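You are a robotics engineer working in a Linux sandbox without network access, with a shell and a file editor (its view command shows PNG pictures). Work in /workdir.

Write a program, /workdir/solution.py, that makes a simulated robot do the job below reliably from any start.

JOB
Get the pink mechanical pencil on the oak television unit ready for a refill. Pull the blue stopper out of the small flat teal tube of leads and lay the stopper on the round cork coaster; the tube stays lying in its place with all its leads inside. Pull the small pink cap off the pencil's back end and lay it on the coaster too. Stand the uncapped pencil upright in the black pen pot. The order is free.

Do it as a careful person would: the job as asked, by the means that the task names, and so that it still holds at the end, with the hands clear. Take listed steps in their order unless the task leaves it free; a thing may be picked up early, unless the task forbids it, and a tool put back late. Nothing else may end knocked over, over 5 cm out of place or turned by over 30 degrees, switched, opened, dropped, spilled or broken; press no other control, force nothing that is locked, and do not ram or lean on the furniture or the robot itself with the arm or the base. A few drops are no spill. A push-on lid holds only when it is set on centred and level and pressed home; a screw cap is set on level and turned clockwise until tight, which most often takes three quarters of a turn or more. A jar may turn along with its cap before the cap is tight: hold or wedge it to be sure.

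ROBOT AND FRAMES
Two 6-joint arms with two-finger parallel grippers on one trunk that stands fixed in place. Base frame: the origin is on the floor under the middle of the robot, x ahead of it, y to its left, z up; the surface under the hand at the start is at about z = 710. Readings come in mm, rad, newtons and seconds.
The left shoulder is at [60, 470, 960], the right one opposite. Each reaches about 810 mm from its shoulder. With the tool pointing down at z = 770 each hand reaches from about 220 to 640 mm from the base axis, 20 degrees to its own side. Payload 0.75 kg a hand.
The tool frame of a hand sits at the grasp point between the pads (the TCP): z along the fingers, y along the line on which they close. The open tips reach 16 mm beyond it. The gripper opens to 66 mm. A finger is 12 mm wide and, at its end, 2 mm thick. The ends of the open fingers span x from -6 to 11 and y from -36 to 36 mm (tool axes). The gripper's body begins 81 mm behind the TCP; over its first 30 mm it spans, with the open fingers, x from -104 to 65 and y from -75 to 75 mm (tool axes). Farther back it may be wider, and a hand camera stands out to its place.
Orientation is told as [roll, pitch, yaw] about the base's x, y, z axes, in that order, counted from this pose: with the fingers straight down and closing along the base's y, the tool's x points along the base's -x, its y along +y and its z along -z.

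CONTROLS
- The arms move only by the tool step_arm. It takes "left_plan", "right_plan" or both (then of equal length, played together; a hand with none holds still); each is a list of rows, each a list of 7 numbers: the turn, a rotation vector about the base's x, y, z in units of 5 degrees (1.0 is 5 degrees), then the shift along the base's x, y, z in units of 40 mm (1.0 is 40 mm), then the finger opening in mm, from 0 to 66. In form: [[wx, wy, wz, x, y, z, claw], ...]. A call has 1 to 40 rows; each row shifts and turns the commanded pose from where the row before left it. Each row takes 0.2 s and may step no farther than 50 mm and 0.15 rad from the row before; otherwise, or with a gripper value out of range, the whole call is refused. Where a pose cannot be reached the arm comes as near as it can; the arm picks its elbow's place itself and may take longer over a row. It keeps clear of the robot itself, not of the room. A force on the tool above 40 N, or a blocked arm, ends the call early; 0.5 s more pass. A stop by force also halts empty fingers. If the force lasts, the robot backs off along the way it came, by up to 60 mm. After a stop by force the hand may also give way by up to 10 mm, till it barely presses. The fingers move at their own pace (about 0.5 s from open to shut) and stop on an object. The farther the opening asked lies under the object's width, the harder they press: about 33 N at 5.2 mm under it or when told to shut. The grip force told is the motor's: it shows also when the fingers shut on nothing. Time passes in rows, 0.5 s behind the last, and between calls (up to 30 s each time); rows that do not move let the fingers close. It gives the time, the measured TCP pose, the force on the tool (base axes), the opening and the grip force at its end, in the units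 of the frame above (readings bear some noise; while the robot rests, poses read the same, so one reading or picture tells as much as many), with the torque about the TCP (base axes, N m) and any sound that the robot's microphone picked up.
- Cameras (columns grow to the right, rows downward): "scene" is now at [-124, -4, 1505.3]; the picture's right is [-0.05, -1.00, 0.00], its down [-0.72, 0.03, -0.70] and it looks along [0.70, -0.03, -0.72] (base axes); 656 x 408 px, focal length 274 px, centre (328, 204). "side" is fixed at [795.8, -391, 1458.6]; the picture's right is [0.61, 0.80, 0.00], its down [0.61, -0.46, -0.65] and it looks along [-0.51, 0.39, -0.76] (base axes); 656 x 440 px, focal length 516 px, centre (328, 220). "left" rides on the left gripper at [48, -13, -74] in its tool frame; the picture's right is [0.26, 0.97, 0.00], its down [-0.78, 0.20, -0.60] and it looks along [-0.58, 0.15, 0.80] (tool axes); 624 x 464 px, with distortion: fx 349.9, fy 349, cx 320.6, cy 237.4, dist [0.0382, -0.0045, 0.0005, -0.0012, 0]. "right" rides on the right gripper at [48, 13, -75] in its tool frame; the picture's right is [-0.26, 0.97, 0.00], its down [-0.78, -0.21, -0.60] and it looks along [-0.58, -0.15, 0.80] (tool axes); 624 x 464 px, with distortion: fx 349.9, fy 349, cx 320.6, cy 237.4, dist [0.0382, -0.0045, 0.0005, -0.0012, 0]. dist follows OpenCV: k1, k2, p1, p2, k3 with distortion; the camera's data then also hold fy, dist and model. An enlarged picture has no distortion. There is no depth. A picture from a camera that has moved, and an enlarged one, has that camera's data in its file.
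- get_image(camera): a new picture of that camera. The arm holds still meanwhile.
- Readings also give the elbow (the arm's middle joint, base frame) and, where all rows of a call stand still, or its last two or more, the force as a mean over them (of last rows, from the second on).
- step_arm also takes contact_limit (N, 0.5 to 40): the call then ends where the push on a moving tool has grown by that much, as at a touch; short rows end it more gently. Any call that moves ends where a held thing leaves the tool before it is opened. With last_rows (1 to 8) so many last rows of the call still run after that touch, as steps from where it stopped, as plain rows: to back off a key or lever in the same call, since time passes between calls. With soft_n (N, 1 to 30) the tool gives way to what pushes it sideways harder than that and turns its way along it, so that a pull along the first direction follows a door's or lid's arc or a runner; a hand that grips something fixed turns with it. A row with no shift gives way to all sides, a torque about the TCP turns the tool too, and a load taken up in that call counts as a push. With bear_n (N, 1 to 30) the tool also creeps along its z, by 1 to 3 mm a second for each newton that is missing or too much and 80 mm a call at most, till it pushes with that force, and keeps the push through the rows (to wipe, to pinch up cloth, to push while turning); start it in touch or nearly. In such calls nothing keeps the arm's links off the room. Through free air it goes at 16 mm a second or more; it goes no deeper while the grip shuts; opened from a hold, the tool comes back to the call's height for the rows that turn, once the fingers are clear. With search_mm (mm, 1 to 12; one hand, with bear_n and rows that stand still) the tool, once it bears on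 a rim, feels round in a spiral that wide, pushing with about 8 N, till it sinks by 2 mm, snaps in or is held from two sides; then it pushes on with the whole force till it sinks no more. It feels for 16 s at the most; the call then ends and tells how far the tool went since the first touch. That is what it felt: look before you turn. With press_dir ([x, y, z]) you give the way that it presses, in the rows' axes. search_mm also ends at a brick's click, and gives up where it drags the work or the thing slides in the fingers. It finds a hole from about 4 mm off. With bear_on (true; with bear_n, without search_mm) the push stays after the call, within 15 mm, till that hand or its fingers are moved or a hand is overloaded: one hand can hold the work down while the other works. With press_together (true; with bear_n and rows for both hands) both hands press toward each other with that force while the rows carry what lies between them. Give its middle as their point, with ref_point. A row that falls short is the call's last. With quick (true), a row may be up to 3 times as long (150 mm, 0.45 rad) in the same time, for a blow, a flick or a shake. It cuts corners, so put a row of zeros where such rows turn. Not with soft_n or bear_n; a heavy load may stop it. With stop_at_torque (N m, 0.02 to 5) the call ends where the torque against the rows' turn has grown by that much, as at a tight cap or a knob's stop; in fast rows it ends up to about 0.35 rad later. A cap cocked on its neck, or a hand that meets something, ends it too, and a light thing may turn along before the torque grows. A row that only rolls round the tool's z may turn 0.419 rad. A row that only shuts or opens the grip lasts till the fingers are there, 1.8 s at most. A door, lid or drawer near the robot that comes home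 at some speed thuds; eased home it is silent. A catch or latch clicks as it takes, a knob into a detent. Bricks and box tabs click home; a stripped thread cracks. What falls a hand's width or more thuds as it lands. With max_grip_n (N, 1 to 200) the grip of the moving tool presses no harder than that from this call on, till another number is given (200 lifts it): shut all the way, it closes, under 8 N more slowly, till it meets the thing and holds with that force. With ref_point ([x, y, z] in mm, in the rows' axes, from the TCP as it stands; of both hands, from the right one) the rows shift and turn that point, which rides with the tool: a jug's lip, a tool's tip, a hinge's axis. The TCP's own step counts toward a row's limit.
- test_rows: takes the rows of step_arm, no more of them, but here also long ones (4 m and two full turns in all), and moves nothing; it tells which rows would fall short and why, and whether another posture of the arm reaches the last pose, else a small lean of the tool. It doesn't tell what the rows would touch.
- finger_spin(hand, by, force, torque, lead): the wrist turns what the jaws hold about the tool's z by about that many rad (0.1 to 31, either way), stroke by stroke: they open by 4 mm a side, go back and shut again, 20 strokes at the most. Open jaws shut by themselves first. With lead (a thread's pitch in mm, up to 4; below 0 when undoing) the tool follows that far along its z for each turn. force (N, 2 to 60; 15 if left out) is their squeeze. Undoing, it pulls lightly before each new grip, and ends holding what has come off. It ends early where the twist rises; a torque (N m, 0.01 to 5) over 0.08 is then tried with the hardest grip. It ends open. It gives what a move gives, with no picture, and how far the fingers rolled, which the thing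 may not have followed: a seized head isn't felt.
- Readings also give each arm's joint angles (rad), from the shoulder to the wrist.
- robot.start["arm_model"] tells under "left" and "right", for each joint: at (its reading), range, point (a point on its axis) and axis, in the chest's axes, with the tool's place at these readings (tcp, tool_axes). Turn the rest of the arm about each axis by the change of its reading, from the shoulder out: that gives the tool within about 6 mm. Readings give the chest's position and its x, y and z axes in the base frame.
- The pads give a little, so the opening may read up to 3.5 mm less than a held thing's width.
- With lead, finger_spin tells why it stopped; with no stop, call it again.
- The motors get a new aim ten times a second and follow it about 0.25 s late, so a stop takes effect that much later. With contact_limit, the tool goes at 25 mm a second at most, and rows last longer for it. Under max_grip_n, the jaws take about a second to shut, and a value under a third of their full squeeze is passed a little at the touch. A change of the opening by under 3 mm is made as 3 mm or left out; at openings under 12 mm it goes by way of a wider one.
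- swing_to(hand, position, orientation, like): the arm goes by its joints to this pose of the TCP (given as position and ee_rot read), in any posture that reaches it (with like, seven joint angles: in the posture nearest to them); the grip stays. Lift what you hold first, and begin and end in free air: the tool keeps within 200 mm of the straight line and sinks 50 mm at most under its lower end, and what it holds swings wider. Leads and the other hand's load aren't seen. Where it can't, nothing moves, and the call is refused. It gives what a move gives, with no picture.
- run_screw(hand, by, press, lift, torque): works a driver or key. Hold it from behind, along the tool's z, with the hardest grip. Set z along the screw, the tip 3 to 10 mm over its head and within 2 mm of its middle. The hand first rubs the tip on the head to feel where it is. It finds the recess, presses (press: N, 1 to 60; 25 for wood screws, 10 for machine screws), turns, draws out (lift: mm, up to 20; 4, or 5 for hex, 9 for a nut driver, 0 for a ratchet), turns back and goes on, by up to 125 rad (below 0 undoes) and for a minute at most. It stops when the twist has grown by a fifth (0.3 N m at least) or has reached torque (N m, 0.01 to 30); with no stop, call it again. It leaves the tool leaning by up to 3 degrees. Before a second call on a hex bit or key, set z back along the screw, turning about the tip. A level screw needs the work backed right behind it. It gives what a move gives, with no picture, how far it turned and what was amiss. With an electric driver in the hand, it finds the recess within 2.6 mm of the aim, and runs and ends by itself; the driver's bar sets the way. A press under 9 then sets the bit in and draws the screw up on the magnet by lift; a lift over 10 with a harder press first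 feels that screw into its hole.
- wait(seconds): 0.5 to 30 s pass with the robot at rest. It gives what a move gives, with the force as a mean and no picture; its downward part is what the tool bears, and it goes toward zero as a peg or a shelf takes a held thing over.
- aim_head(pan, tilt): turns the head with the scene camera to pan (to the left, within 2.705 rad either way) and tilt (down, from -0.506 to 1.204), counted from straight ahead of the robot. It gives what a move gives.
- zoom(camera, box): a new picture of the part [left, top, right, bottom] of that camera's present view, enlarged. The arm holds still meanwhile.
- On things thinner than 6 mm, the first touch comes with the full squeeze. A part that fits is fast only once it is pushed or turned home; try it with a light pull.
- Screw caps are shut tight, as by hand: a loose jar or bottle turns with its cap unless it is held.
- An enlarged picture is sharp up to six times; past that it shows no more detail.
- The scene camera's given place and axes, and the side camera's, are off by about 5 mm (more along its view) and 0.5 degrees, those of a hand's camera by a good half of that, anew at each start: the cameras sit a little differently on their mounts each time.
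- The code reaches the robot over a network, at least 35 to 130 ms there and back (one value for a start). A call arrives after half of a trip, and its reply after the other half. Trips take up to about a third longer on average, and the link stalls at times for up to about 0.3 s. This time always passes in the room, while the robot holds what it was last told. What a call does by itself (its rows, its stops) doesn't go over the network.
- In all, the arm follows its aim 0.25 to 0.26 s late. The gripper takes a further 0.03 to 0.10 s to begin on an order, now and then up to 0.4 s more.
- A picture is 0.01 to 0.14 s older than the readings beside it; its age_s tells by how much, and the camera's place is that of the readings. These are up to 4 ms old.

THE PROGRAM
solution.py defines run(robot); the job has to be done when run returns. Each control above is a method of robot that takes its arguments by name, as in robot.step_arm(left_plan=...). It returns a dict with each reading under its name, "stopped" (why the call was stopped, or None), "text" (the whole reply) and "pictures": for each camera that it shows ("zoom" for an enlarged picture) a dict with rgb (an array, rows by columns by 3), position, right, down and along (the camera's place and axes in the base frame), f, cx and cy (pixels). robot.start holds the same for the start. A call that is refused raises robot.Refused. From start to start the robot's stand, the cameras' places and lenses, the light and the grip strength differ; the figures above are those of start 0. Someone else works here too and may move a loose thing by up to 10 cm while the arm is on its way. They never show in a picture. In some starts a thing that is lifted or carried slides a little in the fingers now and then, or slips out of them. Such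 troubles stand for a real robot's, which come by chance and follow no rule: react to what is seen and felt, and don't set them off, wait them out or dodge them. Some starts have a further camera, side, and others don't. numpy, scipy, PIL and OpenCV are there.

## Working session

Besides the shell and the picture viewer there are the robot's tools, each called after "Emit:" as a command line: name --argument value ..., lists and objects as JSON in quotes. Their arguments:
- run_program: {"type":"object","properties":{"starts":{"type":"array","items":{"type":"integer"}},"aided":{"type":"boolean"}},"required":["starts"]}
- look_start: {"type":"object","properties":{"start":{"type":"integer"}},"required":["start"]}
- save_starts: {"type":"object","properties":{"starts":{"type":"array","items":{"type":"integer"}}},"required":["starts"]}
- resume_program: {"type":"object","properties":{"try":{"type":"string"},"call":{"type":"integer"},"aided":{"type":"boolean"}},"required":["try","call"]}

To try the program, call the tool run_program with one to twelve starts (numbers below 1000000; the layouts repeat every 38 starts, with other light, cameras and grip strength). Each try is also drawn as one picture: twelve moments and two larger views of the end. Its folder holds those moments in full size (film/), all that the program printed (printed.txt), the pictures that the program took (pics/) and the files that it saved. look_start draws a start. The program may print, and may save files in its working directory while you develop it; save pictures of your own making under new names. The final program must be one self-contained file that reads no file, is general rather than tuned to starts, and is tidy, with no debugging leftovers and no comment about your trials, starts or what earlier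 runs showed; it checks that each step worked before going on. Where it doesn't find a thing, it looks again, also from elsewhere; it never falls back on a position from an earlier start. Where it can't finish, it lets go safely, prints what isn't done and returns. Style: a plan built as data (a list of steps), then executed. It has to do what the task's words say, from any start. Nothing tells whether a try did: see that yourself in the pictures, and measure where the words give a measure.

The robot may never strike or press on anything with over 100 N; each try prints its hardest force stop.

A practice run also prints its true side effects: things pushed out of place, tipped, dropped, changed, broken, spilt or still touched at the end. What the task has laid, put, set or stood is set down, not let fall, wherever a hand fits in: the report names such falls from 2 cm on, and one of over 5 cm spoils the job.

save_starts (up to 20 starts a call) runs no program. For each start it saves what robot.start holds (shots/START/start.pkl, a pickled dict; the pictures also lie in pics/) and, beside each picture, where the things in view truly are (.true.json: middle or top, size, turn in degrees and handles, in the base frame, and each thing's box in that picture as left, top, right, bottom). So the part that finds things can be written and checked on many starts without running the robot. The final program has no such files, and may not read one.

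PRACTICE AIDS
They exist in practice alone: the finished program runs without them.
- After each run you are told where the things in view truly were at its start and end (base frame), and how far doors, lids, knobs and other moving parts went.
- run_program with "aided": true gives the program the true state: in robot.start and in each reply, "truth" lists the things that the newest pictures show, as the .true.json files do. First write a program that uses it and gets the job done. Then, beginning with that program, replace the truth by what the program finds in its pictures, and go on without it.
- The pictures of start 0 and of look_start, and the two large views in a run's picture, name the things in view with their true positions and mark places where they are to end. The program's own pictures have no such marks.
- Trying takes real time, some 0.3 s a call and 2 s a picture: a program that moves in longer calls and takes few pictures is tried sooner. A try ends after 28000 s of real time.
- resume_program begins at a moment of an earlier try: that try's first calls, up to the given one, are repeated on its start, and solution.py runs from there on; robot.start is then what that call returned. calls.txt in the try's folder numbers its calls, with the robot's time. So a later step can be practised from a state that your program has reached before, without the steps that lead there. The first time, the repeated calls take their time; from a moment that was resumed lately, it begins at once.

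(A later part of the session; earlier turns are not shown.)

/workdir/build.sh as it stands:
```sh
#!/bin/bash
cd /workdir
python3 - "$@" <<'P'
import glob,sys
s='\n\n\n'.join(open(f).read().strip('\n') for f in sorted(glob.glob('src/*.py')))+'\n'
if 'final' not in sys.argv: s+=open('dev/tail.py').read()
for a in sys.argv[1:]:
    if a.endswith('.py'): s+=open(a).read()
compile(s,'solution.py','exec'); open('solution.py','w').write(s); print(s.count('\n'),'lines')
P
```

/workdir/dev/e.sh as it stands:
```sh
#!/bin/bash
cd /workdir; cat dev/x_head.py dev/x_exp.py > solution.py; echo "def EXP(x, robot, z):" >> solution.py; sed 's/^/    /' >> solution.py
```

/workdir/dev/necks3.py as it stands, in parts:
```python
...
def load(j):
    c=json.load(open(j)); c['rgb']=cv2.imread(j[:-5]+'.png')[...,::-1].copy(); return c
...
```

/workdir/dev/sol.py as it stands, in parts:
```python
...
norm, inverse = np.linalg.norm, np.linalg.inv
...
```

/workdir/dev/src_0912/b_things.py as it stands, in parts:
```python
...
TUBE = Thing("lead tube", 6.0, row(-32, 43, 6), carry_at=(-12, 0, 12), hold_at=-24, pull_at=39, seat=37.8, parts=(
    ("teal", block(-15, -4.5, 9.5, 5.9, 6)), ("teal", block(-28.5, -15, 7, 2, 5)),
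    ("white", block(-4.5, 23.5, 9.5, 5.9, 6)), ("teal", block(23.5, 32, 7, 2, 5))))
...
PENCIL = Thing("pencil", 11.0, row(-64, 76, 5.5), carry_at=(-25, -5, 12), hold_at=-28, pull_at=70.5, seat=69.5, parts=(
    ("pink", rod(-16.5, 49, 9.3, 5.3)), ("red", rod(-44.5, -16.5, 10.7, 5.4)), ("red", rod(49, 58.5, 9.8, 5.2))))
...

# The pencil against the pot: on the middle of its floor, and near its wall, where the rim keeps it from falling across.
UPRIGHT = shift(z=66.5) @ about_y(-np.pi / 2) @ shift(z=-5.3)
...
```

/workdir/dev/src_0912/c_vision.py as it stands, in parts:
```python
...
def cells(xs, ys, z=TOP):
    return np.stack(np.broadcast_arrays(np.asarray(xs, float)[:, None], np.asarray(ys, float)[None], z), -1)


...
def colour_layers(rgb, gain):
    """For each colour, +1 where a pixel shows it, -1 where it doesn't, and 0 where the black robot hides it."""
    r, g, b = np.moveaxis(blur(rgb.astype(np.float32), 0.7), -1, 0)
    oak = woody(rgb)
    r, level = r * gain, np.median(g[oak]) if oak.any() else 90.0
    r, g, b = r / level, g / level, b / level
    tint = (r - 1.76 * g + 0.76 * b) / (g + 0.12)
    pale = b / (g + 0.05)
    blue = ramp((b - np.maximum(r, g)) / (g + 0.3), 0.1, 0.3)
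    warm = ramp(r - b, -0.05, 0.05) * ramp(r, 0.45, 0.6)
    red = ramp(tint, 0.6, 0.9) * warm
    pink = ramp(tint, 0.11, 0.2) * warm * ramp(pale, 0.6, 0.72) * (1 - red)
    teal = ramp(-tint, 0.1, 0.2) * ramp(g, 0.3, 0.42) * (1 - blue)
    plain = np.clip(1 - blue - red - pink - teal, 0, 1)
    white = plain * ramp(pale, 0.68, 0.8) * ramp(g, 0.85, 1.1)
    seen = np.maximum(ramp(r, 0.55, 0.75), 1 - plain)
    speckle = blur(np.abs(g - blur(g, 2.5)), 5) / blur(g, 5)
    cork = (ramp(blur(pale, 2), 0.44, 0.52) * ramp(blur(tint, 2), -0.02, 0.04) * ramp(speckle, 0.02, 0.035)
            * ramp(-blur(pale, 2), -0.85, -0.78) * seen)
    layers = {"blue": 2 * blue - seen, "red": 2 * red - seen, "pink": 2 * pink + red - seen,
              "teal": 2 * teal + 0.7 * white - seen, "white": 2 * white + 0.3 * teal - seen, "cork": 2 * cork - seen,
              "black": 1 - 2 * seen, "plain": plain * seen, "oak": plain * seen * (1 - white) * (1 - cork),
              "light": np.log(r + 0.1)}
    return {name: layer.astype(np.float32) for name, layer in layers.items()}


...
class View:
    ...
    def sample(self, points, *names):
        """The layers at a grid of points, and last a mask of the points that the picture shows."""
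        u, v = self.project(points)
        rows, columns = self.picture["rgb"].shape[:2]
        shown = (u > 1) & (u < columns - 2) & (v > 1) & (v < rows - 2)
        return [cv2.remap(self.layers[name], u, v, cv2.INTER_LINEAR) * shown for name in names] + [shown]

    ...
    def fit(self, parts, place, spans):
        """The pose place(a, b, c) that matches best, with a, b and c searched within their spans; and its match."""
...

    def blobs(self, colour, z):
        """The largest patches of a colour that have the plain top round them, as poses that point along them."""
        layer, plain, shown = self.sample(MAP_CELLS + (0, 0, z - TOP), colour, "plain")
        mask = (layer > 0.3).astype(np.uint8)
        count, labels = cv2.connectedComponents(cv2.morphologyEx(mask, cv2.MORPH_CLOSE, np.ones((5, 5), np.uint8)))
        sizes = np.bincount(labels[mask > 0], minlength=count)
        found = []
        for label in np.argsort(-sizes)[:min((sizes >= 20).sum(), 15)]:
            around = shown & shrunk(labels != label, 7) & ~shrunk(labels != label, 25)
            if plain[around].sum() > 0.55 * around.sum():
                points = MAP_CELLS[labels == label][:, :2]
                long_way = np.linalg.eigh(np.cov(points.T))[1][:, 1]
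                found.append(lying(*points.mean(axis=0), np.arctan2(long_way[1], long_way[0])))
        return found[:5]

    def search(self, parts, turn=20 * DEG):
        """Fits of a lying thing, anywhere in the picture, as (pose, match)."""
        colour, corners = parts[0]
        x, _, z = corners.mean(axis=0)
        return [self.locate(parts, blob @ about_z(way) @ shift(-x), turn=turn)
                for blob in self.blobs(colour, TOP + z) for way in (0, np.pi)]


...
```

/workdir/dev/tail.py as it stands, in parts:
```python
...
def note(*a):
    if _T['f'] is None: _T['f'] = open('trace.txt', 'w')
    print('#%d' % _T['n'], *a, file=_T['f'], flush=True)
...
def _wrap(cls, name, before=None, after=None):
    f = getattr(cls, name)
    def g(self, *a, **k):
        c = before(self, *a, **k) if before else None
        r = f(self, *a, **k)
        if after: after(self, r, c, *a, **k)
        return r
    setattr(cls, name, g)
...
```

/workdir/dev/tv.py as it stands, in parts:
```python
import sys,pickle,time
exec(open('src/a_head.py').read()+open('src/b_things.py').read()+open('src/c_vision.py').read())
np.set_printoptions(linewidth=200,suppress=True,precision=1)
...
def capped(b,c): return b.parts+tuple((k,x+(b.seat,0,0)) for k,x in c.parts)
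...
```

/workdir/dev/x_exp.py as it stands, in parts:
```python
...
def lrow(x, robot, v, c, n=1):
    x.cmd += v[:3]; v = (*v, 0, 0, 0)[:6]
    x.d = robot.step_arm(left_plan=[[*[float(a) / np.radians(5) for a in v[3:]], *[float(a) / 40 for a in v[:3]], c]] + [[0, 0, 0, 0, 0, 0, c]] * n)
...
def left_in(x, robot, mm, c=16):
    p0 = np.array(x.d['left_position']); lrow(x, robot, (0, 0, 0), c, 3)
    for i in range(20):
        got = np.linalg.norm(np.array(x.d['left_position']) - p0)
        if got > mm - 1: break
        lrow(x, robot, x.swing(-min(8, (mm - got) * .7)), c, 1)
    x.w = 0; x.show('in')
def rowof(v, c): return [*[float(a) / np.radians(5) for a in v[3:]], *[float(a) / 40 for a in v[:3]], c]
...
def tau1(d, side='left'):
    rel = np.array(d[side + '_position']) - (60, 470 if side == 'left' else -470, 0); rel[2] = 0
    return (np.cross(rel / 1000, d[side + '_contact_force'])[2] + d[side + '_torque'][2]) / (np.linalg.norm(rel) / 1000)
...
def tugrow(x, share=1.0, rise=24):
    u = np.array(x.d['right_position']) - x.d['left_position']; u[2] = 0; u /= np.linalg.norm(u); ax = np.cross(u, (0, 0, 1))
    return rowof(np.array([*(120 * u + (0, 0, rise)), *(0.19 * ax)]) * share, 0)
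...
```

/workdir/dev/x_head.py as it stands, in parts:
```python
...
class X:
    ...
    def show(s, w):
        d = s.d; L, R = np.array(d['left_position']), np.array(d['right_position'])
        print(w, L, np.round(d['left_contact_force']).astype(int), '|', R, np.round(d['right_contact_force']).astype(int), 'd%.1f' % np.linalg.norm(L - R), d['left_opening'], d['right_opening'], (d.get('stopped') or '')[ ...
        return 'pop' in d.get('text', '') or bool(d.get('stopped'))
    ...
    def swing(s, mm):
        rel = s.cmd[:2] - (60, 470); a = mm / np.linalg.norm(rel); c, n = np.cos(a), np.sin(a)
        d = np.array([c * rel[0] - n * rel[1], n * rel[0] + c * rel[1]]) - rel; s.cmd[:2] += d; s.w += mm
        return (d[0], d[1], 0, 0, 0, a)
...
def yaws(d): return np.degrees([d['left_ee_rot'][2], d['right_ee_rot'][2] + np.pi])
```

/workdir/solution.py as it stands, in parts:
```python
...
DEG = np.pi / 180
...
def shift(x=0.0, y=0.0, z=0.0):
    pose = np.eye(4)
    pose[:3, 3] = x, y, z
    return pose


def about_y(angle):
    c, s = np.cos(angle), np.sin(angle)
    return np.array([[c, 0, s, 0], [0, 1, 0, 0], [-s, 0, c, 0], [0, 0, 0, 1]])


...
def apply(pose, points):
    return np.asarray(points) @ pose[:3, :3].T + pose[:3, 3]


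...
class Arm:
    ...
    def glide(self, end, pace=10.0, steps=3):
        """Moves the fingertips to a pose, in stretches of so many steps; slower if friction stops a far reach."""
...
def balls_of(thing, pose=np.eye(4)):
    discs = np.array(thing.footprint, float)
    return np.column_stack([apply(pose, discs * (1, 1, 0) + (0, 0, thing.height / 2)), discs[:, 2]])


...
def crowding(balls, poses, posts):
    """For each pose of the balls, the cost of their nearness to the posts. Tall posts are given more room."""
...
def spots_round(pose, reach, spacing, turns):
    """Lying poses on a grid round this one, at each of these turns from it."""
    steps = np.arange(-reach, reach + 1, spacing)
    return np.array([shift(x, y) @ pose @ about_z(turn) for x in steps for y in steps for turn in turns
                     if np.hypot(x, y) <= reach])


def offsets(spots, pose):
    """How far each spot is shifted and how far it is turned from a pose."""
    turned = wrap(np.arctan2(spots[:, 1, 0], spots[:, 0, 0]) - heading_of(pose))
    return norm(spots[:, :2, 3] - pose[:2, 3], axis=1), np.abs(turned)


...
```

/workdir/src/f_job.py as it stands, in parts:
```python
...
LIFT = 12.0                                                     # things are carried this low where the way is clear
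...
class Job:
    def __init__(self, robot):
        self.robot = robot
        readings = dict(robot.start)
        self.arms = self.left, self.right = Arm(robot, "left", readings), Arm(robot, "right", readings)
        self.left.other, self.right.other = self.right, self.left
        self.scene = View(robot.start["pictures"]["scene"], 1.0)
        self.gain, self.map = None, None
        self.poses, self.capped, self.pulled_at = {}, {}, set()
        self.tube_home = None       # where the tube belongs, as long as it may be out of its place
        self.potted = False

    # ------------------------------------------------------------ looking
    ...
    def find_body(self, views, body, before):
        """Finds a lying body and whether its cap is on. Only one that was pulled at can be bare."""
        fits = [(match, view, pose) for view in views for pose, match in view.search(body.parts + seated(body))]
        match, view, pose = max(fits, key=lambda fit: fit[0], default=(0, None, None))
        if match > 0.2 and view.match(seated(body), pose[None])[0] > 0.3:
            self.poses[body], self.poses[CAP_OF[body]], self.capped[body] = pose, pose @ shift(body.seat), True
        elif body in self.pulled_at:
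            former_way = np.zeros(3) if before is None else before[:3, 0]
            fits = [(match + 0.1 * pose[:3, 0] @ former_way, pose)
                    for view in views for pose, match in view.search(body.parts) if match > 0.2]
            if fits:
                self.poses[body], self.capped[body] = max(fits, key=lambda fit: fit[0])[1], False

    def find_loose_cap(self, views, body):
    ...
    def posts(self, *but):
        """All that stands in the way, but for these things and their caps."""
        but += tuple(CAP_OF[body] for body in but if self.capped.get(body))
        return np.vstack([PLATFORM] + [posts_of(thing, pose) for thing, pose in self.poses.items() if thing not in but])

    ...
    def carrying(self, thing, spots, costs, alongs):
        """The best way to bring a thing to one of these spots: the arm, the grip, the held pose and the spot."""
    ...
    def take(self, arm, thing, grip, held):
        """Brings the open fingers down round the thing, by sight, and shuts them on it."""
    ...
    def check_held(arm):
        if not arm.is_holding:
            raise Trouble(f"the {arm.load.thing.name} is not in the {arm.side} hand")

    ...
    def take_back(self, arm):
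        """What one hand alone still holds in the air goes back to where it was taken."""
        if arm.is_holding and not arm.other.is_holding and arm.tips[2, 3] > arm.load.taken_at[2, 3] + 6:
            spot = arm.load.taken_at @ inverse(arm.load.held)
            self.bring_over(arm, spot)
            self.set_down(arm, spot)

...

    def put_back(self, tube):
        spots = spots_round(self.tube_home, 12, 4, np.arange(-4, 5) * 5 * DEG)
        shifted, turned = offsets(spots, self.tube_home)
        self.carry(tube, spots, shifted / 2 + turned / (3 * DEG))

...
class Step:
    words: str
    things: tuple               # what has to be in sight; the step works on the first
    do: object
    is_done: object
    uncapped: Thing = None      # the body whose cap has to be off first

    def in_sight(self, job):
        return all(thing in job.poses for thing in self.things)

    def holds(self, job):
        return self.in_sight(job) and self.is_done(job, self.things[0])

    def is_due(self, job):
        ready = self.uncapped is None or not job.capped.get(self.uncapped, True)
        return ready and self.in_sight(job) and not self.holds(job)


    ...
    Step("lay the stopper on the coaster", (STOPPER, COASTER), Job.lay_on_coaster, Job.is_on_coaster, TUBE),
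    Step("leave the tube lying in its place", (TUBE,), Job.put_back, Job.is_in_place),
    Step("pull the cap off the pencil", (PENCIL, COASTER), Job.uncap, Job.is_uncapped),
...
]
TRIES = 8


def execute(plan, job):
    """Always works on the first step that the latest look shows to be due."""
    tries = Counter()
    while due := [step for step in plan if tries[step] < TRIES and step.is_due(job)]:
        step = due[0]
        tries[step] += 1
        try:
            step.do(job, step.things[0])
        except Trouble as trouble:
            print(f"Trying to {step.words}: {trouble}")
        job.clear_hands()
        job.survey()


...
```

View /workdir/dev/ends.png

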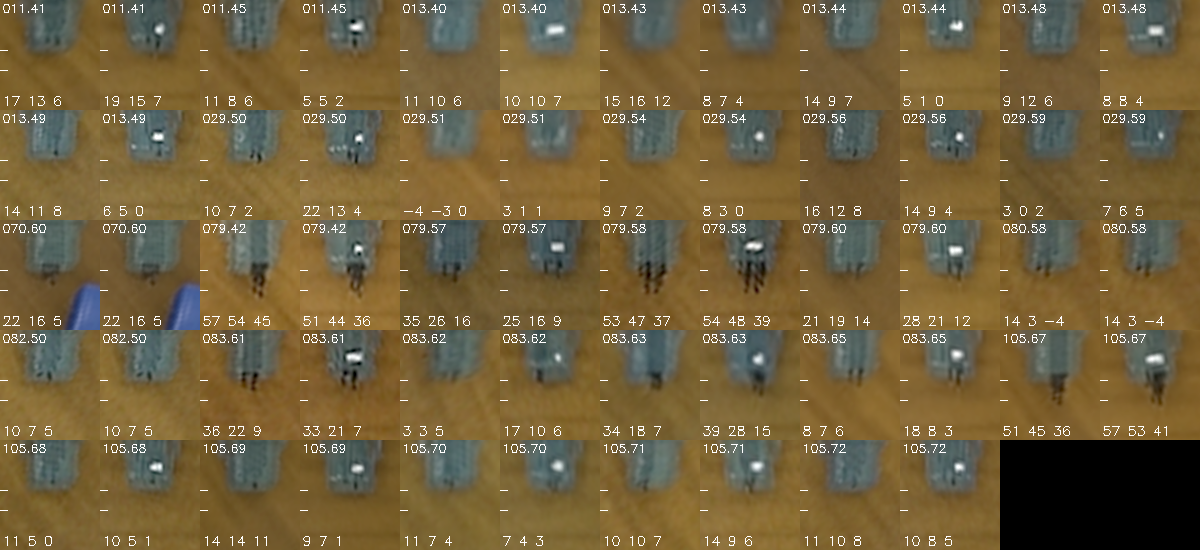

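```bash
cd /workdir && python3 - <<'E'
def sub(f,a,b):
    s=open(f).read(); assert s.count(a)==1,(f,a,s.count(a)); open(f,'w').write(s.replace(a,b))
sub('src/c_vision.py','''              "light": np.log(r + 0.1)}''','''              "light": np.log(r + 0.1), "green": g}''')
sub('src/c_vision.py','''    def blobs(self, colour, z):''','''    def streak(self, pose):
        """By what share the darkest line along a pose's x is darker than the wood beside it; teal doesn't count."""
        across = self.sample(apply(pose, cells(np.arange(-1, 1.1, 0.5), np.arange(-8, 8.1, 0.5), 0.0)), "green")[0]
        across = across.mean(axis=0) + 1e-3
        return 1 - across[9:-9].min() / min(np.median(across[:8]), np.median(across[-8:]))

    def blobs(self, colour, z):''')
sub('src/b_things.py','''# The pencil against the pot''','''# Against the lying tube: the spot just outside its mouth, and the tube with its mouth raised till its leads slide back.
MOUTH = shift(41, 0, 2)
TIPPED = shift(-32, 0, 12) @ about_y(-44 * DEG) @ shift(32)

# The pencil against the pot''')
sub('src/f_job.py','''        self.potted = False
''','''        self.leads_out, self.potted = False, False
''')
sub('src/f_job.py','''            fits = [(match + 0.1 * pose[:3, 0] @ former_way, pose)
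                    for view in views for pose, match in view.search(body.parts) if match > 0.2]
            if fits:
                self.poses[body], self.capped[body] = max(fits, key=lambda fit: fit[0])[1], False
''','''            fits = [(match + 0.1 * pose[:3, 0] @ former_way, view, pose)
                    for view in views for pose, match in view.search(body.parts) if match > 0.2]
            if fits:
                _, view, pose = max(fits, key=lambda fit: fit[0])
                self.poses[body], self.capped[body] = pose, False
                if body is TUBE:
                    self.leads_out = view.streak(pose @ MOUTH) > 0.2
''')
sub('src/f_job.py','''    def put_back(self, tube):''','''    def tip_up(self, tube):
        """Raises the tube's mouth, with its other end kept low, and lays it down again."""
        spots = spots_round(self.poses[tube], 20, 20, np.arange(-2, 3) * 15 * DEG)
        shifted, turned = offsets(spots, self.poses[tube])
        costs = shifted / 40 + turned + crowding(balls_of(tube), spots, self.posts(tube))
        arm, grip, held, spot = self.carrying(tube, spots @ TIPPED, costs, tube.carry_at)
        self.take(arm, tube, grip, held)
        arm.glide(shift(z=LIFT) @ arm.tips)
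        self.check_held(arm)
        arm.glide(spot @ arm.load.held)
        self.check_held(arm)
        self.take_back(arm)

    def has_leads_inside(self, tube):
        return not self.leads_out

    def put_back(self, tube):''')
sub('src/f_job.py','''    uncapped: Thing = None      # the body whose cap has to be off first
''','''    uncapped: Thing = None      # the body whose cap has to be off first
    tries: int = 8
''')
sub('src/f_job.py','''    Step("leave the tube lying''','''    Step("have all leads inside the tube", (TUBE,), Job.tip_up, Job.has_leads_inside, TUBE, tries=2),
    Step("leave the tube lying''')
sub('src/f_job.py',''']
TRIES = 8
''',''']
''')
sub('src/f_job.py','tries[step] < TRIES','tries[step] < step.tries')
E
cat dev/x_first.py; cat > dev/x_tip.py <<'E'

_init = Job.__init__
def _init2(s, robot): _init(s, robot); s.pulled_at = {TUBE, PENCIL}; s.potted = True
Job.__init__ = _init2
_wrap(View, 'streak', after=lambda s, r, c, *a: (note('STREAK %.2f' % r), print('streak %.2f' % r)))
E
./build.sh dev/x_tip.py; grep -n "pictures\"\]" solution.py | head; tail -3 runs/105_start67/calls.txt
```

```text
PLAN = PLAN[:1]
TRIES = 5
1338 lines
462:        self.mount = inverse(self.tips) @ camera_pose(readings["pictures"][side])
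526:        view = View(self.robot.get_image(camera=self.side)["pictures"][self.side], self.gain)
762:        self.scene = View(robot.start["pictures"]["scene"], 1.0)
776:        return self.robot.zoom(camera="scene", box=[left, top, left + width, top + height])["pictures"]["zoom"]
867:            views = [View(picture, arm.gain), View(self.robot.start["pictures"][arm.side], arm.gain)]
442 692.1 s zoom
443 692.2 s zoom
444 692.2 s zoom
```

```bash
cd /workdir && cat > dev/x_tip.py <<'E'

_wrap(View, 'streak', after=lambda s, r, c, *a: (note('TEXT streak %.2f' % r), print('streak %.2f' % r, end=' ')))
E
printf '\nPLAN = PLAN[:4]\n' > dev/x_four.py; ./build.sh dev/x_tip.py dev/x_four.py
```

```text
1337 lines
```

Emit:
run_program --starts '[67,42,60]' --aided true

```text
start 67: the program ran to its end; ended at 437 s after 277 calls; force stops 0; side effects: none; picture: runs/107_start67/film.png
truly, at the start (base frame, mm): lead tube middle [465.0, 120.0, 713.0], turned -90.0 degrees; pink pencil button middle [519.0, -129.0, 715.0], slid to -0.0 (shut 0.0, open 3.0); mechanical pencil middle [520.0, -61.0, 716.0], turned 0.0 degrees; pen pot middle [640.0, -150.0, 759.0], turned -90.0 degrees; lead tube cap middle [430.0, 120.0, 713.0], turned -90.0 degrees; coaster middle [610.0, 50.0, 713.0], turned -90.0 degrees
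truly, at the end (base frame, mm): lead tube middle [465.0, 121.0, 713.0], turned -90.0 degrees; pink pencil button middle [519.0, -129.0, 715.0], slid to -0.0 (shut 0.0, open 3.0); mechanical pencil middle [520.0, -61.0, 716.0], turned 0.0 degrees; pen pot middle [640.0, -150.0, 759.0], turned -90.0 degrees; pencil cap middle [519.0, -133.0, 715.0], turned 0.0 degrees; fine pencil lead middle [467.0, 122.0, 712.0], turned -89.0 degrees; fine pencil lead middle [467.0, 121.0, 712.0], turned -89.0 degrees; fine pencil lead middle [467.0, 120.0, 712.0], turned -89.0 degrees; fine pencil lead middle [467.0, 120.0, 712.0], turned -89.0 degrees; fine pencil lead middle [467.0, 119.0, 712.0], turned -89.0 degrees; fine pencil lead middle [467.0, 118.0, 712.0], turned -89.0 degrees
truly, parts that move: pink pencil button slides from 0 (shut) to 3 (open) mm: -0 at the start, -0 to -0 on the way, -0 at the end
streak 0.41 streak 0.40 streak 0.07 streak 0.04 Done.

start 42: the program ran to its end; ended at 441 s after 276 calls; force stops 0; side effects: none; picture: runs/107_start42/film.png
truly, at the start (base frame, mm): lead tube middle [415.0, 120.0, 713.0], turned -90.0 degrees; pink pencil button middle [469.0, -129.0, 715.0], slid to -0.0 (shut 0.0, open 3.0); mechanical pencil middle [470.0, -61.0, 716.0], turned 0.0 degrees; pen pot middle [590.0, -150.0, 759.0], turned -90.0 degrees; lead tube cap middle [380.0, 120.0, 713.0], turned -90.0 degrees; fine pencil lead middle [416.0, 118.0, 712.0], turned -90.0 degrees; coaster middle [560.0, 50.0, 713.0], turned -90.0 degrees; pencil cap middle [469.0, -133.0, 715.0], turned 0.0 degrees
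truly, at the end (base frame, mm): lead tube middle [412.0, 119.0, 713.0], turned -91.0 degrees; pink pencil button middle [469.0, -129.0, 715.0], slid to -0.0 (shut 0.0, open 3.0); mechanical pencil middle [470.0, -61.0, 716.0], turned 0.0 degrees; pen pot middle [590.0, -150.0, 759.0], turned -90.0 degrees; fine pencil lead middle [415.0, 119.0, 712.0], turned -90.0 degrees; fine pencil lead middle [415.0, 119.0, 712.0], turned -90.0 degrees; fine pencil lead middle [415.0, 118.0, 712.0], turned -90.0 degrees; fine pencil lead middle [415.0, 117.0, 712.0], turned -90.0 degrees; fine pencil lead middle [415.0, 117.0, 712.0], turned -90.0 degrees; fine pencil lead middle [415.0, 116.0, 712.0], turned -90.0 degrees; pencil cap middle [469.0, -133.0, 715.0], turned 0.0 degrees
truly, parts that move: pink pencil button slides from 0 (shut) to 3 (open) mm: -0 at the start, -0 to -0 on the way, -0 at the end
streak 0.57 streak 0.60 streak 0.06 streak 0.06 Done.

start 60: the program ran to its end; ended at 418 s after 276 calls; force stops 0; side effects: none; picture: runs/107_start60/film.png
truly, at the start (base frame, mm): lead tube middle [515.0, 120.0, 713.0], turned -90.0 degrees; pink pencil button middle [569.0, -129.0, 715.0], slid to -0.0 (shut 0.0, open 3.0); mechanical pencil middle [570.0, -61.0, 716.0], turned 0.0 degrees; pen pot middle [690.0, -150.0, 759.0], turned -90.0 degrees; lead tube cap middle [480.0, 120.0, 713.0], turned -90.0 degrees
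truly, at the end (base frame, mm): lead tube middle [515.0, 120.0, 713.0], turned -89.0 degrees; pink pencil button middle [569.0, -129.0, 715.0], slid to -0.0 (shut 0.0, open 3.0); mechanical pencil middle [570.0, -61.0, 716.0], turned 0.0 degrees; pen pot middle [690.0, -150.0, 759.0], turned -90.0 degrees; fine pencil lead middle [518.0, 120.0, 712.0], turned -88.0 degrees; fine pencil lead middle [518.0, 120.0, 712.0], turned -89.0 degrees; fine pencil lead middle [518.0, 119.0, 712.0], turned -89.0 degrees; fine pencil lead middle [518.0, 118.0, 712.0], turned -89.0 degrees; fine pencil lead middle [518.0, 118.0, 712.0], turned -89.0 degrees; fine pencil lead middle [518.0, 117.0, 712.0], turned -89.0 degrees; pencil cap middle [569.0, -133.0, 715.0], turned 0.0 degrees
truly, parts that move: pink pencil button slides from 0 (shut) to 3 (open) mm: -0 at the start, -0 to -0 on the way, -0 at the end
streak 0.33 streak 0.32 streak 0.07 streak 0.05 Done.
```

```bash
cd /workdir && ./build.sh final >/dev/null && cp solution.py dev/final_v2.py && dev/e.sh <<'E'
def claw(c, n=5, **k):
    x.d = robot.step_arm(right_plan=[[0, 0, 0, 0, 0, 0, c]] * n, **k); print('%s:%s o%.1f F%.1f' % (c, k or '', x.d['right_opening'], x.d['right_grasp_force']), end=' | ')
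print(x.d['left_grasp_force'], x.d['right_grasp_force'])
for c in (20, 10, 20, 8.5, 20, 7, 20, 5, 20, 0): claw(c)
claw(20); claw(0, 8, max_grip_n=40); claw(20); claw(0, 8, max_grip_n=150); claw(20); claw(0, 8, max_grip_n=200)
print()
for i in range(7):
    lrow(x, robot, (0, 0, 0, 0, 0, .12), 0, 1); print('o%.1f F%.1f o%.1f F%.1f' % (x.d['left_opening'], x.d['left_grasp_force'], x.d['right_opening'], x.d['right_grasp_force']), x.d['left_torque'][2], np.round(yaws(x.d)), x.d['stopped'] or '')
E
```

```text
(no output)
```

Emit:
resume_program --try "084_start66" --call 100

```text
start 66: the program ran to its end; ended at 197 s after 23 calls; force stops 0; side effects: lead tube was pushed out of place; lead tube is still touched; lead tube/cap is still touched; picture: runs/108_start66/film.png
truly, at the start (base frame, mm): lead tube middle [465.0, 120.0, 713.0], turned -90.0 degrees; pink pencil button middle [519.0, -129.0, 715.0], slid to -0.0 (shut 0.0, open 3.0); mechanical pencil middle [520.0, -61.0, 716.0], turned 0.0 degrees; pen pot middle [640.0, -150.0, 759.0], turned -90.0 degrees; lead tube cap middle [430.0, 120.0, 713.0], turned -90.0 degrees; fine pencil lead middle [466.0, 118.0, 712.0], turned -90.0 degrees; coaster middle [610.0, 50.0, 713.0], turned -90.0 degrees
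truly, at the end (base frame, mm): lead tube middle [458.0, 95.0, 713.0], turned -56.0 degrees; pink pencil button middle [519.0, -129.0, 715.0], slid to -0.0 (shut 0.0, open 3.0); mechanical pencil middle [520.0, -61.0, 716.0], turned 0.0 degrees; pen pot middle [640.0, -150.0, 759.0], turned -90.0 degrees; lead tube cap middle [429.0, 75.0, 713.0], turned -55.0 degrees; fine pencil lead middle [456.0, 94.0, 712.0], turned -57.0 degrees; fine pencil lead middle [456.0, 95.0, 712.0], turned -57.0 degrees; fine pencil lead middle [458.0, 98.0, 712.0], turned -57.0 degrees; fine pencil lead middle [458.0, 94.0, 712.0], turned -57.0 degrees; fine pencil lead middle [458.0, 96.0, 712.0], turned -57.0 degrees; fine pencil lead middle [460.0, 95.0, 712.0], turned -57.0 degrees; coaster middle [610.0, 50.0, 713.0], turned -90.0 degrees; book middle [442.0, 84.0, 487.0], turned -90.0 degrees; book middle [442.0, 48.0, 487.0], turned -90.0 degrees; book middle [442.0, 120.0, 487.0], turned -90.0 degrees; book middle [442.0, 12.0, 487.0], turned -90.0 degrees
truly, parts that move: pink pencil button slides from 0 (shut) to 3 (open) mm: -0 at the start, -0 to -0 on the way, -0 at the end
start [478.1 130.6 728.7] [-2  2  3] | [417.   71.3 723.4] [ -5 -10   4] d85.3 11.2 11.0  
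[45.2 40.5]
21.7 22.3
20: o20.0 F0.0 | 10: o11.4 F10.4 | 20: o20.5 F0.1 | 8.5: o11.2 F10.8 | 20: o20.2 F0.0 | 7: o11.2 F14.7 | 20: o20.2 F0.0 | 5: o11.2 F14.6 | 20: o20.2 F0.0 | 0: o11.0 F22.1 | 20: o20.0 F0.1 | 0:{'max_grip_n': 40} o11.0 F22.1 | 20: o20.0 F0.2 | 0:{'max_grip_n': 150} o11.0 F22.4 | 20: o20.0 F0.2 | 0:{'max_grip_n': 200} o11.0 F22.3 | 
o11.2 F21.8 o11.0 F21.9 -0.58 [50. 42.] 
o12.5 F22.5 o11.0 F22.0 -0.68 [57. 41.] 
o13.6 F22.1 o11.0 F21.9 -0.63 [64. 42.] 
o14.5 F22.0 o11.0 F22.1 -0.62 [71. 42.] 
o15.4 F21.7 o11.0 F21.8 -0.55 [78. 41.] 
o16.1 F22.0 o11.0 F22.0 -0.57 [85. 41.] 
o0.0 F17.5 o11.2 F21.8 0.12 [94. 40.] stopped in row 2 (left hand): the held thing left the tool; the commanded pose is now the measured one
```

```bash
cd /workdir && cat >> dev/x_exp.py <<'E'
def creep(x, robot, lc=0, rc=0, first=16, step=3, top=75, keep=7, back=True):
    L0, R0 = np.array(x.d['left_position']), np.array(x.d['right_position']); u = L0 - R0; u[2] = 0; u /= np.linalg.norm(u); w0 = x.w
    x.d = robot.step_arm(left_plan=[rowof(x.swing(first / 2), lc) for i in range(2)] + [[0] * 6 + [lc]] * 2); log = []; d0 = None
    while x.w - w0 < top:
        x.d = robot.step_arm(left_plan=[rowof(x.swing(step), lc)] + [[0] * 6 + [lc]] * 2)
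        L, R = np.array(x.d['left_position']) - L0, np.array(x.d['right_position']) - R0; d = (L - R) @ u; d0 = d if d0 is None else d0
        log.append('%d:%.1f T%.1f' % (x.w - w0, d, -tau1(x.d)))
        if x.d['stopped'] or 'pop' in x.d['text'] or d > d0 + 4.5: break
    print(' | '.join(log[-keep:]), 'g', x.d['left_grasp_force'], x.d['right_grasp_force'], 'o', x.d['left_opening'], x.d['right_opening'], np.round(yaws(x.d)), (x.d['stopped'] or '')[17:70], 'POP' if 'pop' in x.d['text'] else '')
    if back:
        w = x.w - w0; x.d = robot.step_arm(left_plan=[rowof(x.swing(-w / 3), lc) for i in range(3)] + [[0] * 6 + [lc]] * 2)
def grip(x, robot, side, n):
    x.d = robot.step_arm(**{side + '_plan': [[0] * 6 + [18]] * 3}); x.d = robot.step_arm(**{side + '_plan': [[0] * 7] * 9}, max_grip_n=n)
E
dev/e.sh <<'E'
left_in(x, robot, 16); grip(x, robot, 'left', 13); print('left weak'); creep(x, robot)
grip(x, robot, 'left', 200); grip(x, robot, 'right', 13); print('right weak'); creep(x, robot)
E
```

```text
(no output)
```

Emit:
resume_program --try "084_start66" --call 100

```text
start 66: the program ran to its end; ended at 204 s after 35 calls; force stops 0; side effects: lead tube was pushed out of place; lead tube is still touched; lead tube/cap is still touched; picture: runs/109_start66/film.png
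truly, at the start (base frame, mm): lead tube middle [465.0, 120.0, 713.0], turned -90.0 degrees; pink pencil button middle [519.0, -129.0, 715.0], slid to -0.0 (shut 0.0, open 3.0); mechanical pencil middle [520.0, -61.0, 716.0], turned 0.0 degrees; pen pot middle [640.0, -150.0, 759.0], turned -90.0 degrees; lead tube cap middle [430.0, 120.0, 713.0], turned -90.0 degrees; fine pencil lead middle [466.0, 118.0, 712.0], turned -90.0 degrees; coaster middle [610.0, 50.0, 713.0], turned -90.0 degrees
truly, at the end (base frame, mm): lead tube middle [451.0, 101.0, 714.0], turned -51.0 degrees; pink pencil button middle [519.0, -129.0, 715.0], slid to -0.0 (shut 0.0, open 3.0); mechanical pencil middle [520.0, -61.0, 716.0], turned 0.0 degrees; pen pot middle [640.0, -150.0, 759.0], turned -90.0 degrees; lead tube cap middle [424.0, 80.0, 714.0], turned -51.0 degrees; fine pencil lead middle [451.0, 104.0, 713.0], turned -52.0 degrees; fine pencil lead middle [453.0, 101.0, 713.0], turned -51.0 degrees; fine pencil lead middle [451.0, 102.0, 713.0], turned -52.0 degrees; fine pencil lead middle [451.0, 100.0, 713.0], turned -52.0 degrees; fine pencil lead middle [449.0, 102.0, 713.0], turned -52.0 degrees; fine pencil lead middle [449.0, 100.0, 713.0], turned -52.0 degrees; coaster middle [610.0, 50.0, 713.0], turned -90.0 degrees; book middle [442.0, 84.0, 487.0], turned -90.0 degrees; book middle [442.0, 120.0, 487.0], turned -90.0 degrees; book middle [442.0, 48.0, 487.0], turned -90.0 degrees; book middle [442.0, 12.0, 487.0], turned -90.0 degrees
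truly, parts that move: pink pencil button slides from 0 (shut) to 3 (open) mm: -0 at the start, -0 to -0 on the way, -0 at the end
start [478.1 130.6 728.7] [-2  2  3] | [417.   71.3 723.4] [ -5 -10   4] d85.3 11.2 11.0  
[45.2 40.5]
in [464.1 114.8 728.4] [14 -6  6] | [417.1  71.4 723.3] [-3 -6  3] d64.2 16.7 11.0  
left weak
34:0.3 T15.2 | 37:0.6 T13.2 | 40:0.4 T17.5 | 43:0.6 T16.0 | 46:0.9 T18.1 | 49:2.5 T21.6 | 52:6.1 T16.2 g 13.0 22.5 o 11.2 11.0 [46. 40.]  
right weak
25:0.3 T8.7 | 28:0.4 T11.2 | 31:0.5 T14.7 | 34:0.3 T11.9 | 37:0.3 T14.2 | 40:0.3 T14.7 | 43:7.8 T13.7 g 21.9 13.2 o 11.0 11.4 [45. 40.]
```

```bash
cd /workdir && dev/e.sh <<'E'
left_in(x, robot, 16); grip(x, robot, 'left', 200); print('full'); creep(x, robot, first=30, step=5, top=110, keep=20)
E
```

```text
(no output)
```

Emit:
resume_program --try "084_start66" --call 100

```text
start 66: the program ran to its end; ended at 180 s after 19 calls; force stops 2, the hardest at 40 N; side effects: lead tube was pushed out of place; lead tube is still touched; lead tube/cap is still touched; picture: runs/110_start66/film.png
truly, at the start (base frame, mm): lead tube middle [465.0, 120.0, 713.0], turned -90.0 degrees; pink pencil button middle [519.0, -129.0, 715.0], slid to -0.0 (shut 0.0, open 3.0); mechanical pencil middle [520.0, -61.0, 716.0], turned 0.0 degrees; pen pot middle [640.0, -150.0, 759.0], turned -90.0 degrees; lead tube cap middle [430.0, 120.0, 713.0], turned -90.0 degrees; fine pencil lead middle [466.0, 118.0, 712.0], turned -90.0 degrees; coaster middle [610.0, 50.0, 713.0], turned -90.0 degrees
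truly, at the end (base frame, mm): lead tube middle [458.0, 98.0, 716.0], turned -52.0 degrees; pink pencil button middle [519.0, -129.0, 715.0], slid to -0.0 (shut 0.0, open 3.0); mechanical pencil middle [520.0, -61.0, 716.0], turned 0.0 degrees; pen pot middle [640.0, -150.0, 759.0], turned -90.0 degrees; lead tube cap middle [431.0, 77.0, 715.0], turned -52.0 degrees; fine pencil lead middle [459.0, 101.0, 715.0], turned -54.0 degrees; fine pencil lead middle [461.0, 97.0, 715.0], turned -54.0 degrees; fine pencil lead middle [459.0, 99.0, 715.0], turned -55.0 degrees; fine pencil lead middle [459.0, 97.0, 715.0], turned -54.0 degrees; fine pencil lead middle [457.0, 98.0, 715.0], turned -54.0 degrees; fine pencil lead middle [456.0, 96.0, 715.0], turned -55.0 degrees; coaster middle [610.0, 50.0, 713.0], turned -90.0 degrees; book middle [442.0, 84.0, 487.0], turned -90.0 degrees; book middle [442.0, 48.0, 487.0], turned -90.0 degrees; book middle [442.0, 120.0, 487.0], turned -90.0 degrees; book middle [442.0, 12.0, 487.0], turned -90.0 degrees
truly, parts that move: pink pencil button slides from 0 (shut) to 3 (open) mm: -0 at the start, -0 to -0 on the way, -0 at the end
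start [478.1 130.6 728.7] [-2  2  3] | [417.   71.3 723.4] [ -5 -10   4] d85.3 11.2 11.0  
[45.2 40.5]
in [464.1 114.8 728.4] [14 -6  6] | [417.1  71.4 723.3] [-3 -6  3] d64.2 16.7 11.0  
full
35:0.5 T15.5 | 40:0.6 T16.4 | 45:0.6 T20.6 | 50:0.6 T20.4 | 55:0.5 T20.8 | 60:0.7 T20.6 | 65:0.7 T25.5 | 70:0.9 T26.7 | 75:1.0 T25.7 | 80:0.9 T29.3 | 85:1.0 T1.6 g 21.8 21.9 o 11.0 11.0 [46. 40.] (left hand): the force on the tool passed its limit a
```

```bash
cd /workdir && dev/e.sh <<'E'
print(x.d['left_grasp_force'], x.d['right_grasp_force']); creep(x, robot, first=30, step=5, top=110, keep=20, back=False); x.show('end')
E
```

```text
(no output)
```

Emit:
resume_program --try "039_start57" --call 97

```text
start 57: the program ran to its end; ended at 168 s after 13 calls; force stops 0; side effects: lead tube was pushed out of place; lead tube is still touched; lead tube/cap is still touched; picture: runs/111_start57/film.png
truly, at the start (base frame, mm): lead tube middle [465.0, 120.0, 713.0], turned -90.0 degrees; pink pencil button middle [519.0, -129.0, 715.0], slid to -0.0 (shut 0.0, open 3.0); mechanical pencil middle [520.0, -61.0, 716.0], turned 0.0 degrees; pen pot middle [640.0, -150.0, 759.0], turned -90.0 degrees; lead tube cap middle [430.0, 120.0, 713.0], turned -90.0 degrees; pencil cap middle [519.0, -133.0, 715.0], turned 0.0 degrees; coaster middle [610.0, 50.0, 713.0], turned -90.0 degrees
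truly, at the end (base frame, mm): lead tube middle [444.0, 113.0, 719.0], turned -46.0 degrees; mechanical pencil middle [520.0, -61.0, 716.0], turned 0.0 degrees; pen pot middle [640.0, -150.0, 759.0], turned -90.0 degrees; lead tube cap middle [419.0, 89.0, 722.0], turned -47.0 degrees; fine pencil lead middle [443.0, 116.0, 718.0], turned -46.0 degrees; fine pencil lead middle [447.0, 113.0, 718.0], turned -46.0 degrees; fine pencil lead middle [444.0, 114.0, 718.0], turned -46.0 degrees; fine pencil lead middle [444.0, 112.0, 718.0], turned -46.0 degrees; fine pencil lead middle [442.0, 113.0, 718.0], turned -46.0 degrees; fine pencil lead middle [442.0, 111.0, 718.0], turned -46.0 degrees; coaster middle [610.0, 50.0, 713.0], turned -90.0 degrees; book middle [442.0, 120.0, 487.0], turned -90.0 degrees; book middle [442.0, 84.0, 487.0], turned -90.0 degrees; book middle [442.0, 48.0, 487.0], turned -90.0 degrees; book middle [442.0, 12.0, 487.0], turned -90.0 degrees; book middle [442.0, -24.0, 487.0], turned -90.0 degrees
truly, parts that move: pink pencil button slides from 0 (shut) to 3 (open) mm: -0 at the start, -0 to -0 on the way, -0 at the end
start [464.1 131.7 727.9] [ 1 -1 -1] | [409.5  66.  725. ] [-3 -5  2] d85.5 11.0 10.8  
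[38.9 37. ]
32.9 33.0
35:0.8 T15.0 | 40:0.8 T14.3 | 45:1.4 T18.2 | 50:1.6 T18.4 | 55:1.8 T20.4 | 60:1.8 T20.4 | 65:1.7 T23.8 | 70:1.7 T24.6 | 75:1.7 T27.4 | 80:1.7 T29.1 | 85:1.7 T31.5 | 90:1.7 T-1.6 g 33.1 33.0 o 11.0 10.8 [42. 37.] (left hand): the arm was blocked; the commanded pose  
end [471.2 138.8 731.3] [12 -7 -1] | [419.3  68.7 732.6] [0 0 0] d87.2 11.0 10.8 stopped in row 3 (left hand): the arm was blocked; the commanded pose
```

Emit:
resume_program --try "105_start67" --call 102

```text
start 67: the program ran to its end; ended at 172 s after 12 calls; force stops 0; side effects: lead tube was pushed out of place; lead tube is still touched; lead tube/cap is still touched; picture: runs/112_start67/film.png
truly, at the start (base frame, mm): lead tube middle [465.0, 120.0, 713.0], turned -90.0 degrees; pink pencil button middle [519.0, -129.0, 715.0], slid to -0.0 (shut 0.0, open 3.0); mechanical pencil middle [520.0, -61.0, 716.0], turned 0.0 degrees; pen pot middle [640.0, -150.0, 759.0], turned -90.0 degrees; lead tube cap middle [430.0, 120.0, 713.0], turned -90.0 degrees; coaster middle [610.0, 50.0, 713.0], turned -90.0 degrees
truly, at the end (base frame, mm): lead tube middle [443.0, 119.0, 716.0], turned -38.0 degrees; pink pencil button middle [519.0, -129.0, 715.0], slid to -0.0 (shut 0.0, open 3.0); mechanical pencil middle [520.0, -61.0, 716.0], turned 0.0 degrees; pen pot middle [640.0, -150.0, 759.0], turned -90.0 degrees; lead tube cap middle [422.0, 92.0, 718.0], turned -39.0 degrees; fine pencil lead middle [443.0, 122.0, 715.0], turned -39.0 degrees; fine pencil lead middle [447.0, 119.0, 715.0], turned -38.0 degrees; fine pencil lead middle [444.0, 120.0, 715.0], turned -39.0 degrees; fine pencil lead middle [445.0, 118.0, 715.0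], turned -39.0 degrees; fine pencil lead middle [442.0, 119.0, 715.0], turned -39.0 degrees; fine pencil lead middle [443.0, 117.0, 715.0], turned -39.0 degrees; coaster middle [610.0, 50.0, 713.0], turned -90.0 degrees; book middle [442.0, 120.0, 487.0], turned -90.0 degrees; book middle [442.0, 84.0, 487.0], turned -90.0 degrees; book middle [442.0, 48.0, 487.0], turned -90.0 degrees; book middle [442.0, 12.0, 487.0], turned -90.0 degrees
truly, parts that move: pink pencil button slides from 0 (shut) to 3 (open) mm: -0 at the start, -0 to -0 on the way, -0 at the end
start [465.6 144.1 730.6] [-2  2  5] | [411.8  79.5 730. ] [1 0 3] d84.1 11.0 11.0  
[50.8 40. ]
31.9 32.0
35:0.1 T15.4 | 40:0.3 T16.0 | 45:0.4 T17.8 | 50:0.1 T17.8 | 55:0.1 T21.9 | 60:0.2 T22.2 | 65:0.1 T24.2 | 70:0.1 T28.1 | 75:0.3 T29.9 | 80:0.2 T33.4 | 85:0.4 T2.3 g 31.6 32.4 o 11.0 11.0 [54. 40.] (left hand): the arm was blocked; the commanded pose  
end [469.1 149.4 731.6] [-15   8   2] | [416.9  82.9 734.6] [2 4 0] d84.6 11.0 11.0 stopped in row 3 (left hand): the arm was blocked; the commanded pose
```

```bash
cd /workdir && cat >> dev/x_exp.py <<'E'
def both(x, robot, n):
    x.d = robot.step_arm(left_plan=[[0] * 6 + [18]] * 3); x.d = robot.step_arm(left_plan=[[0] * 7] * 9, max_grip_n=n)
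    x.d = robot.step_arm(right_plan=[[0] * 6 + [18]] * 3); x.d = robot.step_arm(right_plan=[[0] * 7] * 9, max_grip_n=n)
def stdtug(x, robot, w=44):
    if w: x.d = robot.step_arm(left_plan=[rowof(x.swing(w / 4), 0) for i in range(4)] + [[0] * 7] * 2)
    g = x.d['left_grasp_force'], x.d['right_grasp_force']; p = 'pop' in x.d['text']
    x.d = robot.step_arm(right_plan=[tugrow(x)], quick=True)
    print('RESULT', g, 'early' if p else '', 'POP' if 'pop' in x.d['text'] else 'no', x.d['left_opening'], x.d['right_opening'])
E
dev/e.sh <<'E'
both(x, robot, 25); stdtug(x, robot)
E
```

```text
(no output)
```

Emit:
resume_program --try "039_start57" --call 97

```text
start 57: the program ran to its end; ended at 164 s after 6 calls; force stops 0; side effects: lead tube is still touched; picture: runs/113_start57/film.png
truly, at the start (base frame, mm): lead tube middle [465.0, 120.0, 713.0], turned -90.0 degrees; pink pencil button middle [519.0, -129.0, 715.0], slid to -0.0 (shut 0.0, open 3.0); mechanical pencil middle [520.0, -61.0, 716.0], turned 0.0 degrees; pen pot middle [640.0, -150.0, 759.0], turned -90.0 degrees; lead tube cap middle [430.0, 120.0, 713.0], turned -90.0 degrees; pencil cap middle [519.0, -133.0, 715.0], turned 0.0 degrees; coaster middle [610.0, 50.0, 713.0], turned -90.0 degrees
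truly, at the end (base frame, mm): lead tube middle [462.0, 138.0, 713.0], turned -44.0 degrees; mechanical pencil middle [520.0, -61.0, 716.0], turned 0.0 degrees; pen pot middle [640.0, -150.0, 759.0], turned -90.0 degrees; fine pencil lead middle [462.0, 138.0, 712.0], turned -44.0 degrees; fine pencil lead middle [462.0, 136.0, 712.0], turned -44.0 degrees; fine pencil lead middle [459.0, 138.0, 712.0], turned -44.0 degrees; fine pencil lead middle [459.0, 137.0, 712.0], turned -44.0 degrees; fine pencil lead middle [460.0, 135.0, 712.0], turned -44.0 degrees; fine pencil lead middle [461.0, 134.0, 712.0], turned -44.0 degrees; coaster middle [610.0, 50.0, 713.0], turned -90.0 degrees; book middle [442.0, 120.0, 487.0], turned -90.0 degrees; book middle [442.0, 84.0, 487.0], turned -90.0 degrees; book middle [442.0, 48.0, 487.0], turned -90.0 degrees; book middle [442.0, -24.0, 487.0], turned -90.0 degrees; book middle [442.0, 12.0, 487.0], turned -90.0 degrees; notebook middle [453.0, 289.0, 402.0], turned -90.0 degrees
truly, parts that move: pink pencil button slides from 0 (shut) to 3 (open) mm: -0 at the start, -0 to -0 on the way, -0 at the end
start [464.1 131.7 727.9] [ 1 -1 -1] | [409.5  66.  725. ] [-3 -5  2] d85.5 11.0 10.8  
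[38.9 37. ]
RESULT (21.3, 22.3)  no 11.3 0.0
```

Emit:
resume_program --try "105_start67" --call 102

```text
start 67: the program ran to its end; ended at 168 s after 6 calls; force stops 0; side effects: lead tube was pushed out of place; lead tube is still touched; lead tube/cap is still touched; picture: runs/114_start67/film.png
truly, at the start (base frame, mm): lead tube middle [465.0, 120.0, 713.0], turned -90.0 degrees; pink pencil button middle [519.0, -129.0, 715.0], slid to -0.0 (shut 0.0, open 3.0); mechanical pencil middle [520.0, -61.0, 716.0], turned 0.0 degrees; pen pot middle [640.0, -150.0, 759.0], turned -90.0 degrees; lead tube cap middle [430.0, 120.0, 713.0], turned -90.0 degrees; coaster middle [610.0, 50.0, 713.0], turned -90.0 degrees
truly, at the end (base frame, mm): lead tube middle [462.0, 141.0, 713.0], turned -36.0 degrees; pink pencil button middle [519.0, -129.0, 715.0], slid to -0.0 (shut 0.0, open 3.0); mechanical pencil middle [520.0, -61.0, 716.0], turned 0.0 degrees; pen pot middle [640.0, -150.0, 759.0], turned -90.0 degrees; lead tube cap middle [343.0, -8.0, 727.0], turned -40.0 degrees; fine pencil lead middle [463.0, 137.0, 712.0], turned -36.0 degrees; fine pencil lead middle [459.0, 138.0, 712.0], turned -36.0 degrees; fine pencil lead middle [460.0, 136.0, 712.0], turned -36.0 degrees; fine pencil lead middle [461.0, 135.0, 712.0], turned -36.0 degrees; fine pencil lead middle [458.0, 135.0, 712.0], turned -36.0 degrees; fine pencil lead middle [459.0, 133.0, 712.0], turned -36.0 degrees; coaster middle [610.0, 50.0, 713.0], turned -90.0 degrees; book middle [442.0, 120.0, 487.0], turned -90.0 degrees; book middle [442.0, 84.0, 487.0], turned -90.0 degrees; book middle [442.0, 48.0, 487.0], turned -90.0 degrees; book middle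 [442.0, -24.0, 487.0], turned -90.0 degrees
truly, parts that move: pink pencil button slides from 0 (shut) to 3 (open) mm: -0 at the start, -0 to -0 on the way, -0 at the end
start [465.6 144.1 730.6] [-2  2  5] | [411.8  79.5 730. ] [1 0 3] d84.1 11.0 11.0  
[50.8 40. ]
RESULT (21.0, 21.0)  POP 11.0 11.0
```

Emit:
resume_program --try "039_start42" --call 100

```text
start 42: the program ran to its end; ended at 173 s after 6 calls; force stops 0; side effects: lead tube was pushed out of place; lead tube is still touched; picture: runs/115_start42/film.png
truly, at the start (base frame, mm): lead tube middle [415.0, 120.0, 713.0], turned -90.0 degrees; pink pencil button middle [469.0, -129.0, 715.0], slid to -0.0 (shut 0.0, open 3.0); mechanical pencil middle [470.0, -61.0, 716.0], turned 0.0 degrees; pen pot middle [590.0, -150.0, 759.0], turned -90.0 degrees; lead tube cap middle [380.0, 120.0, 713.0], turned -90.0 degrees; fine pencil lead middle [416.0, 118.0, 712.0], turned -90.0 degrees; coaster middle [560.0, 50.0, 713.0], turned -90.0 degrees; pencil cap middle [469.0, -133.0, 715.0], turned 0.0 degrees
truly, at the end (base frame, mm): lead tube middle [439.0, 138.0, 714.0], turned -45.0 degrees; pink pencil button middle [469.0, -129.0, 715.0], slid to -0.0 (shut 0.0, open 3.0); mechanical pencil middle [470.0, -61.0, 716.0], turned 0.0 degrees; pen pot middle [590.0, -150.0, 759.0], turned -90.0 degrees; lead tube cap middle [415.0, 114.0, 714.0], turned -45.0 degrees; coaster middle [560.0, 50.0, 713.0], turned -90.0 degrees; pencil cap middle [469.0, -133.0, 715.0], turned 0.0 degrees; paper sheet middle [730.0, -54.0, 710.0], its own corners [[621.0, 91.0, 710.0], [629.0, -206.0, 710.0], [838.0, -200.0, 710.0], [831.0, 97.0, 710.0]], 100% lying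 open
truly, parts that move: pink pencil button slides from 0 (shut) to 3 (open) mm: -0 at the start, -0 to -0 on the way, -0 at the end
start [449.  139.6 728.1] [-2  2  6] | [384.8  85.7 724.8] [ -5 -12   4] d83.9 11.1 10.9  
[35.7 37.7]
RESULT (22.1, 21.3)  no 11.2 0.0
```

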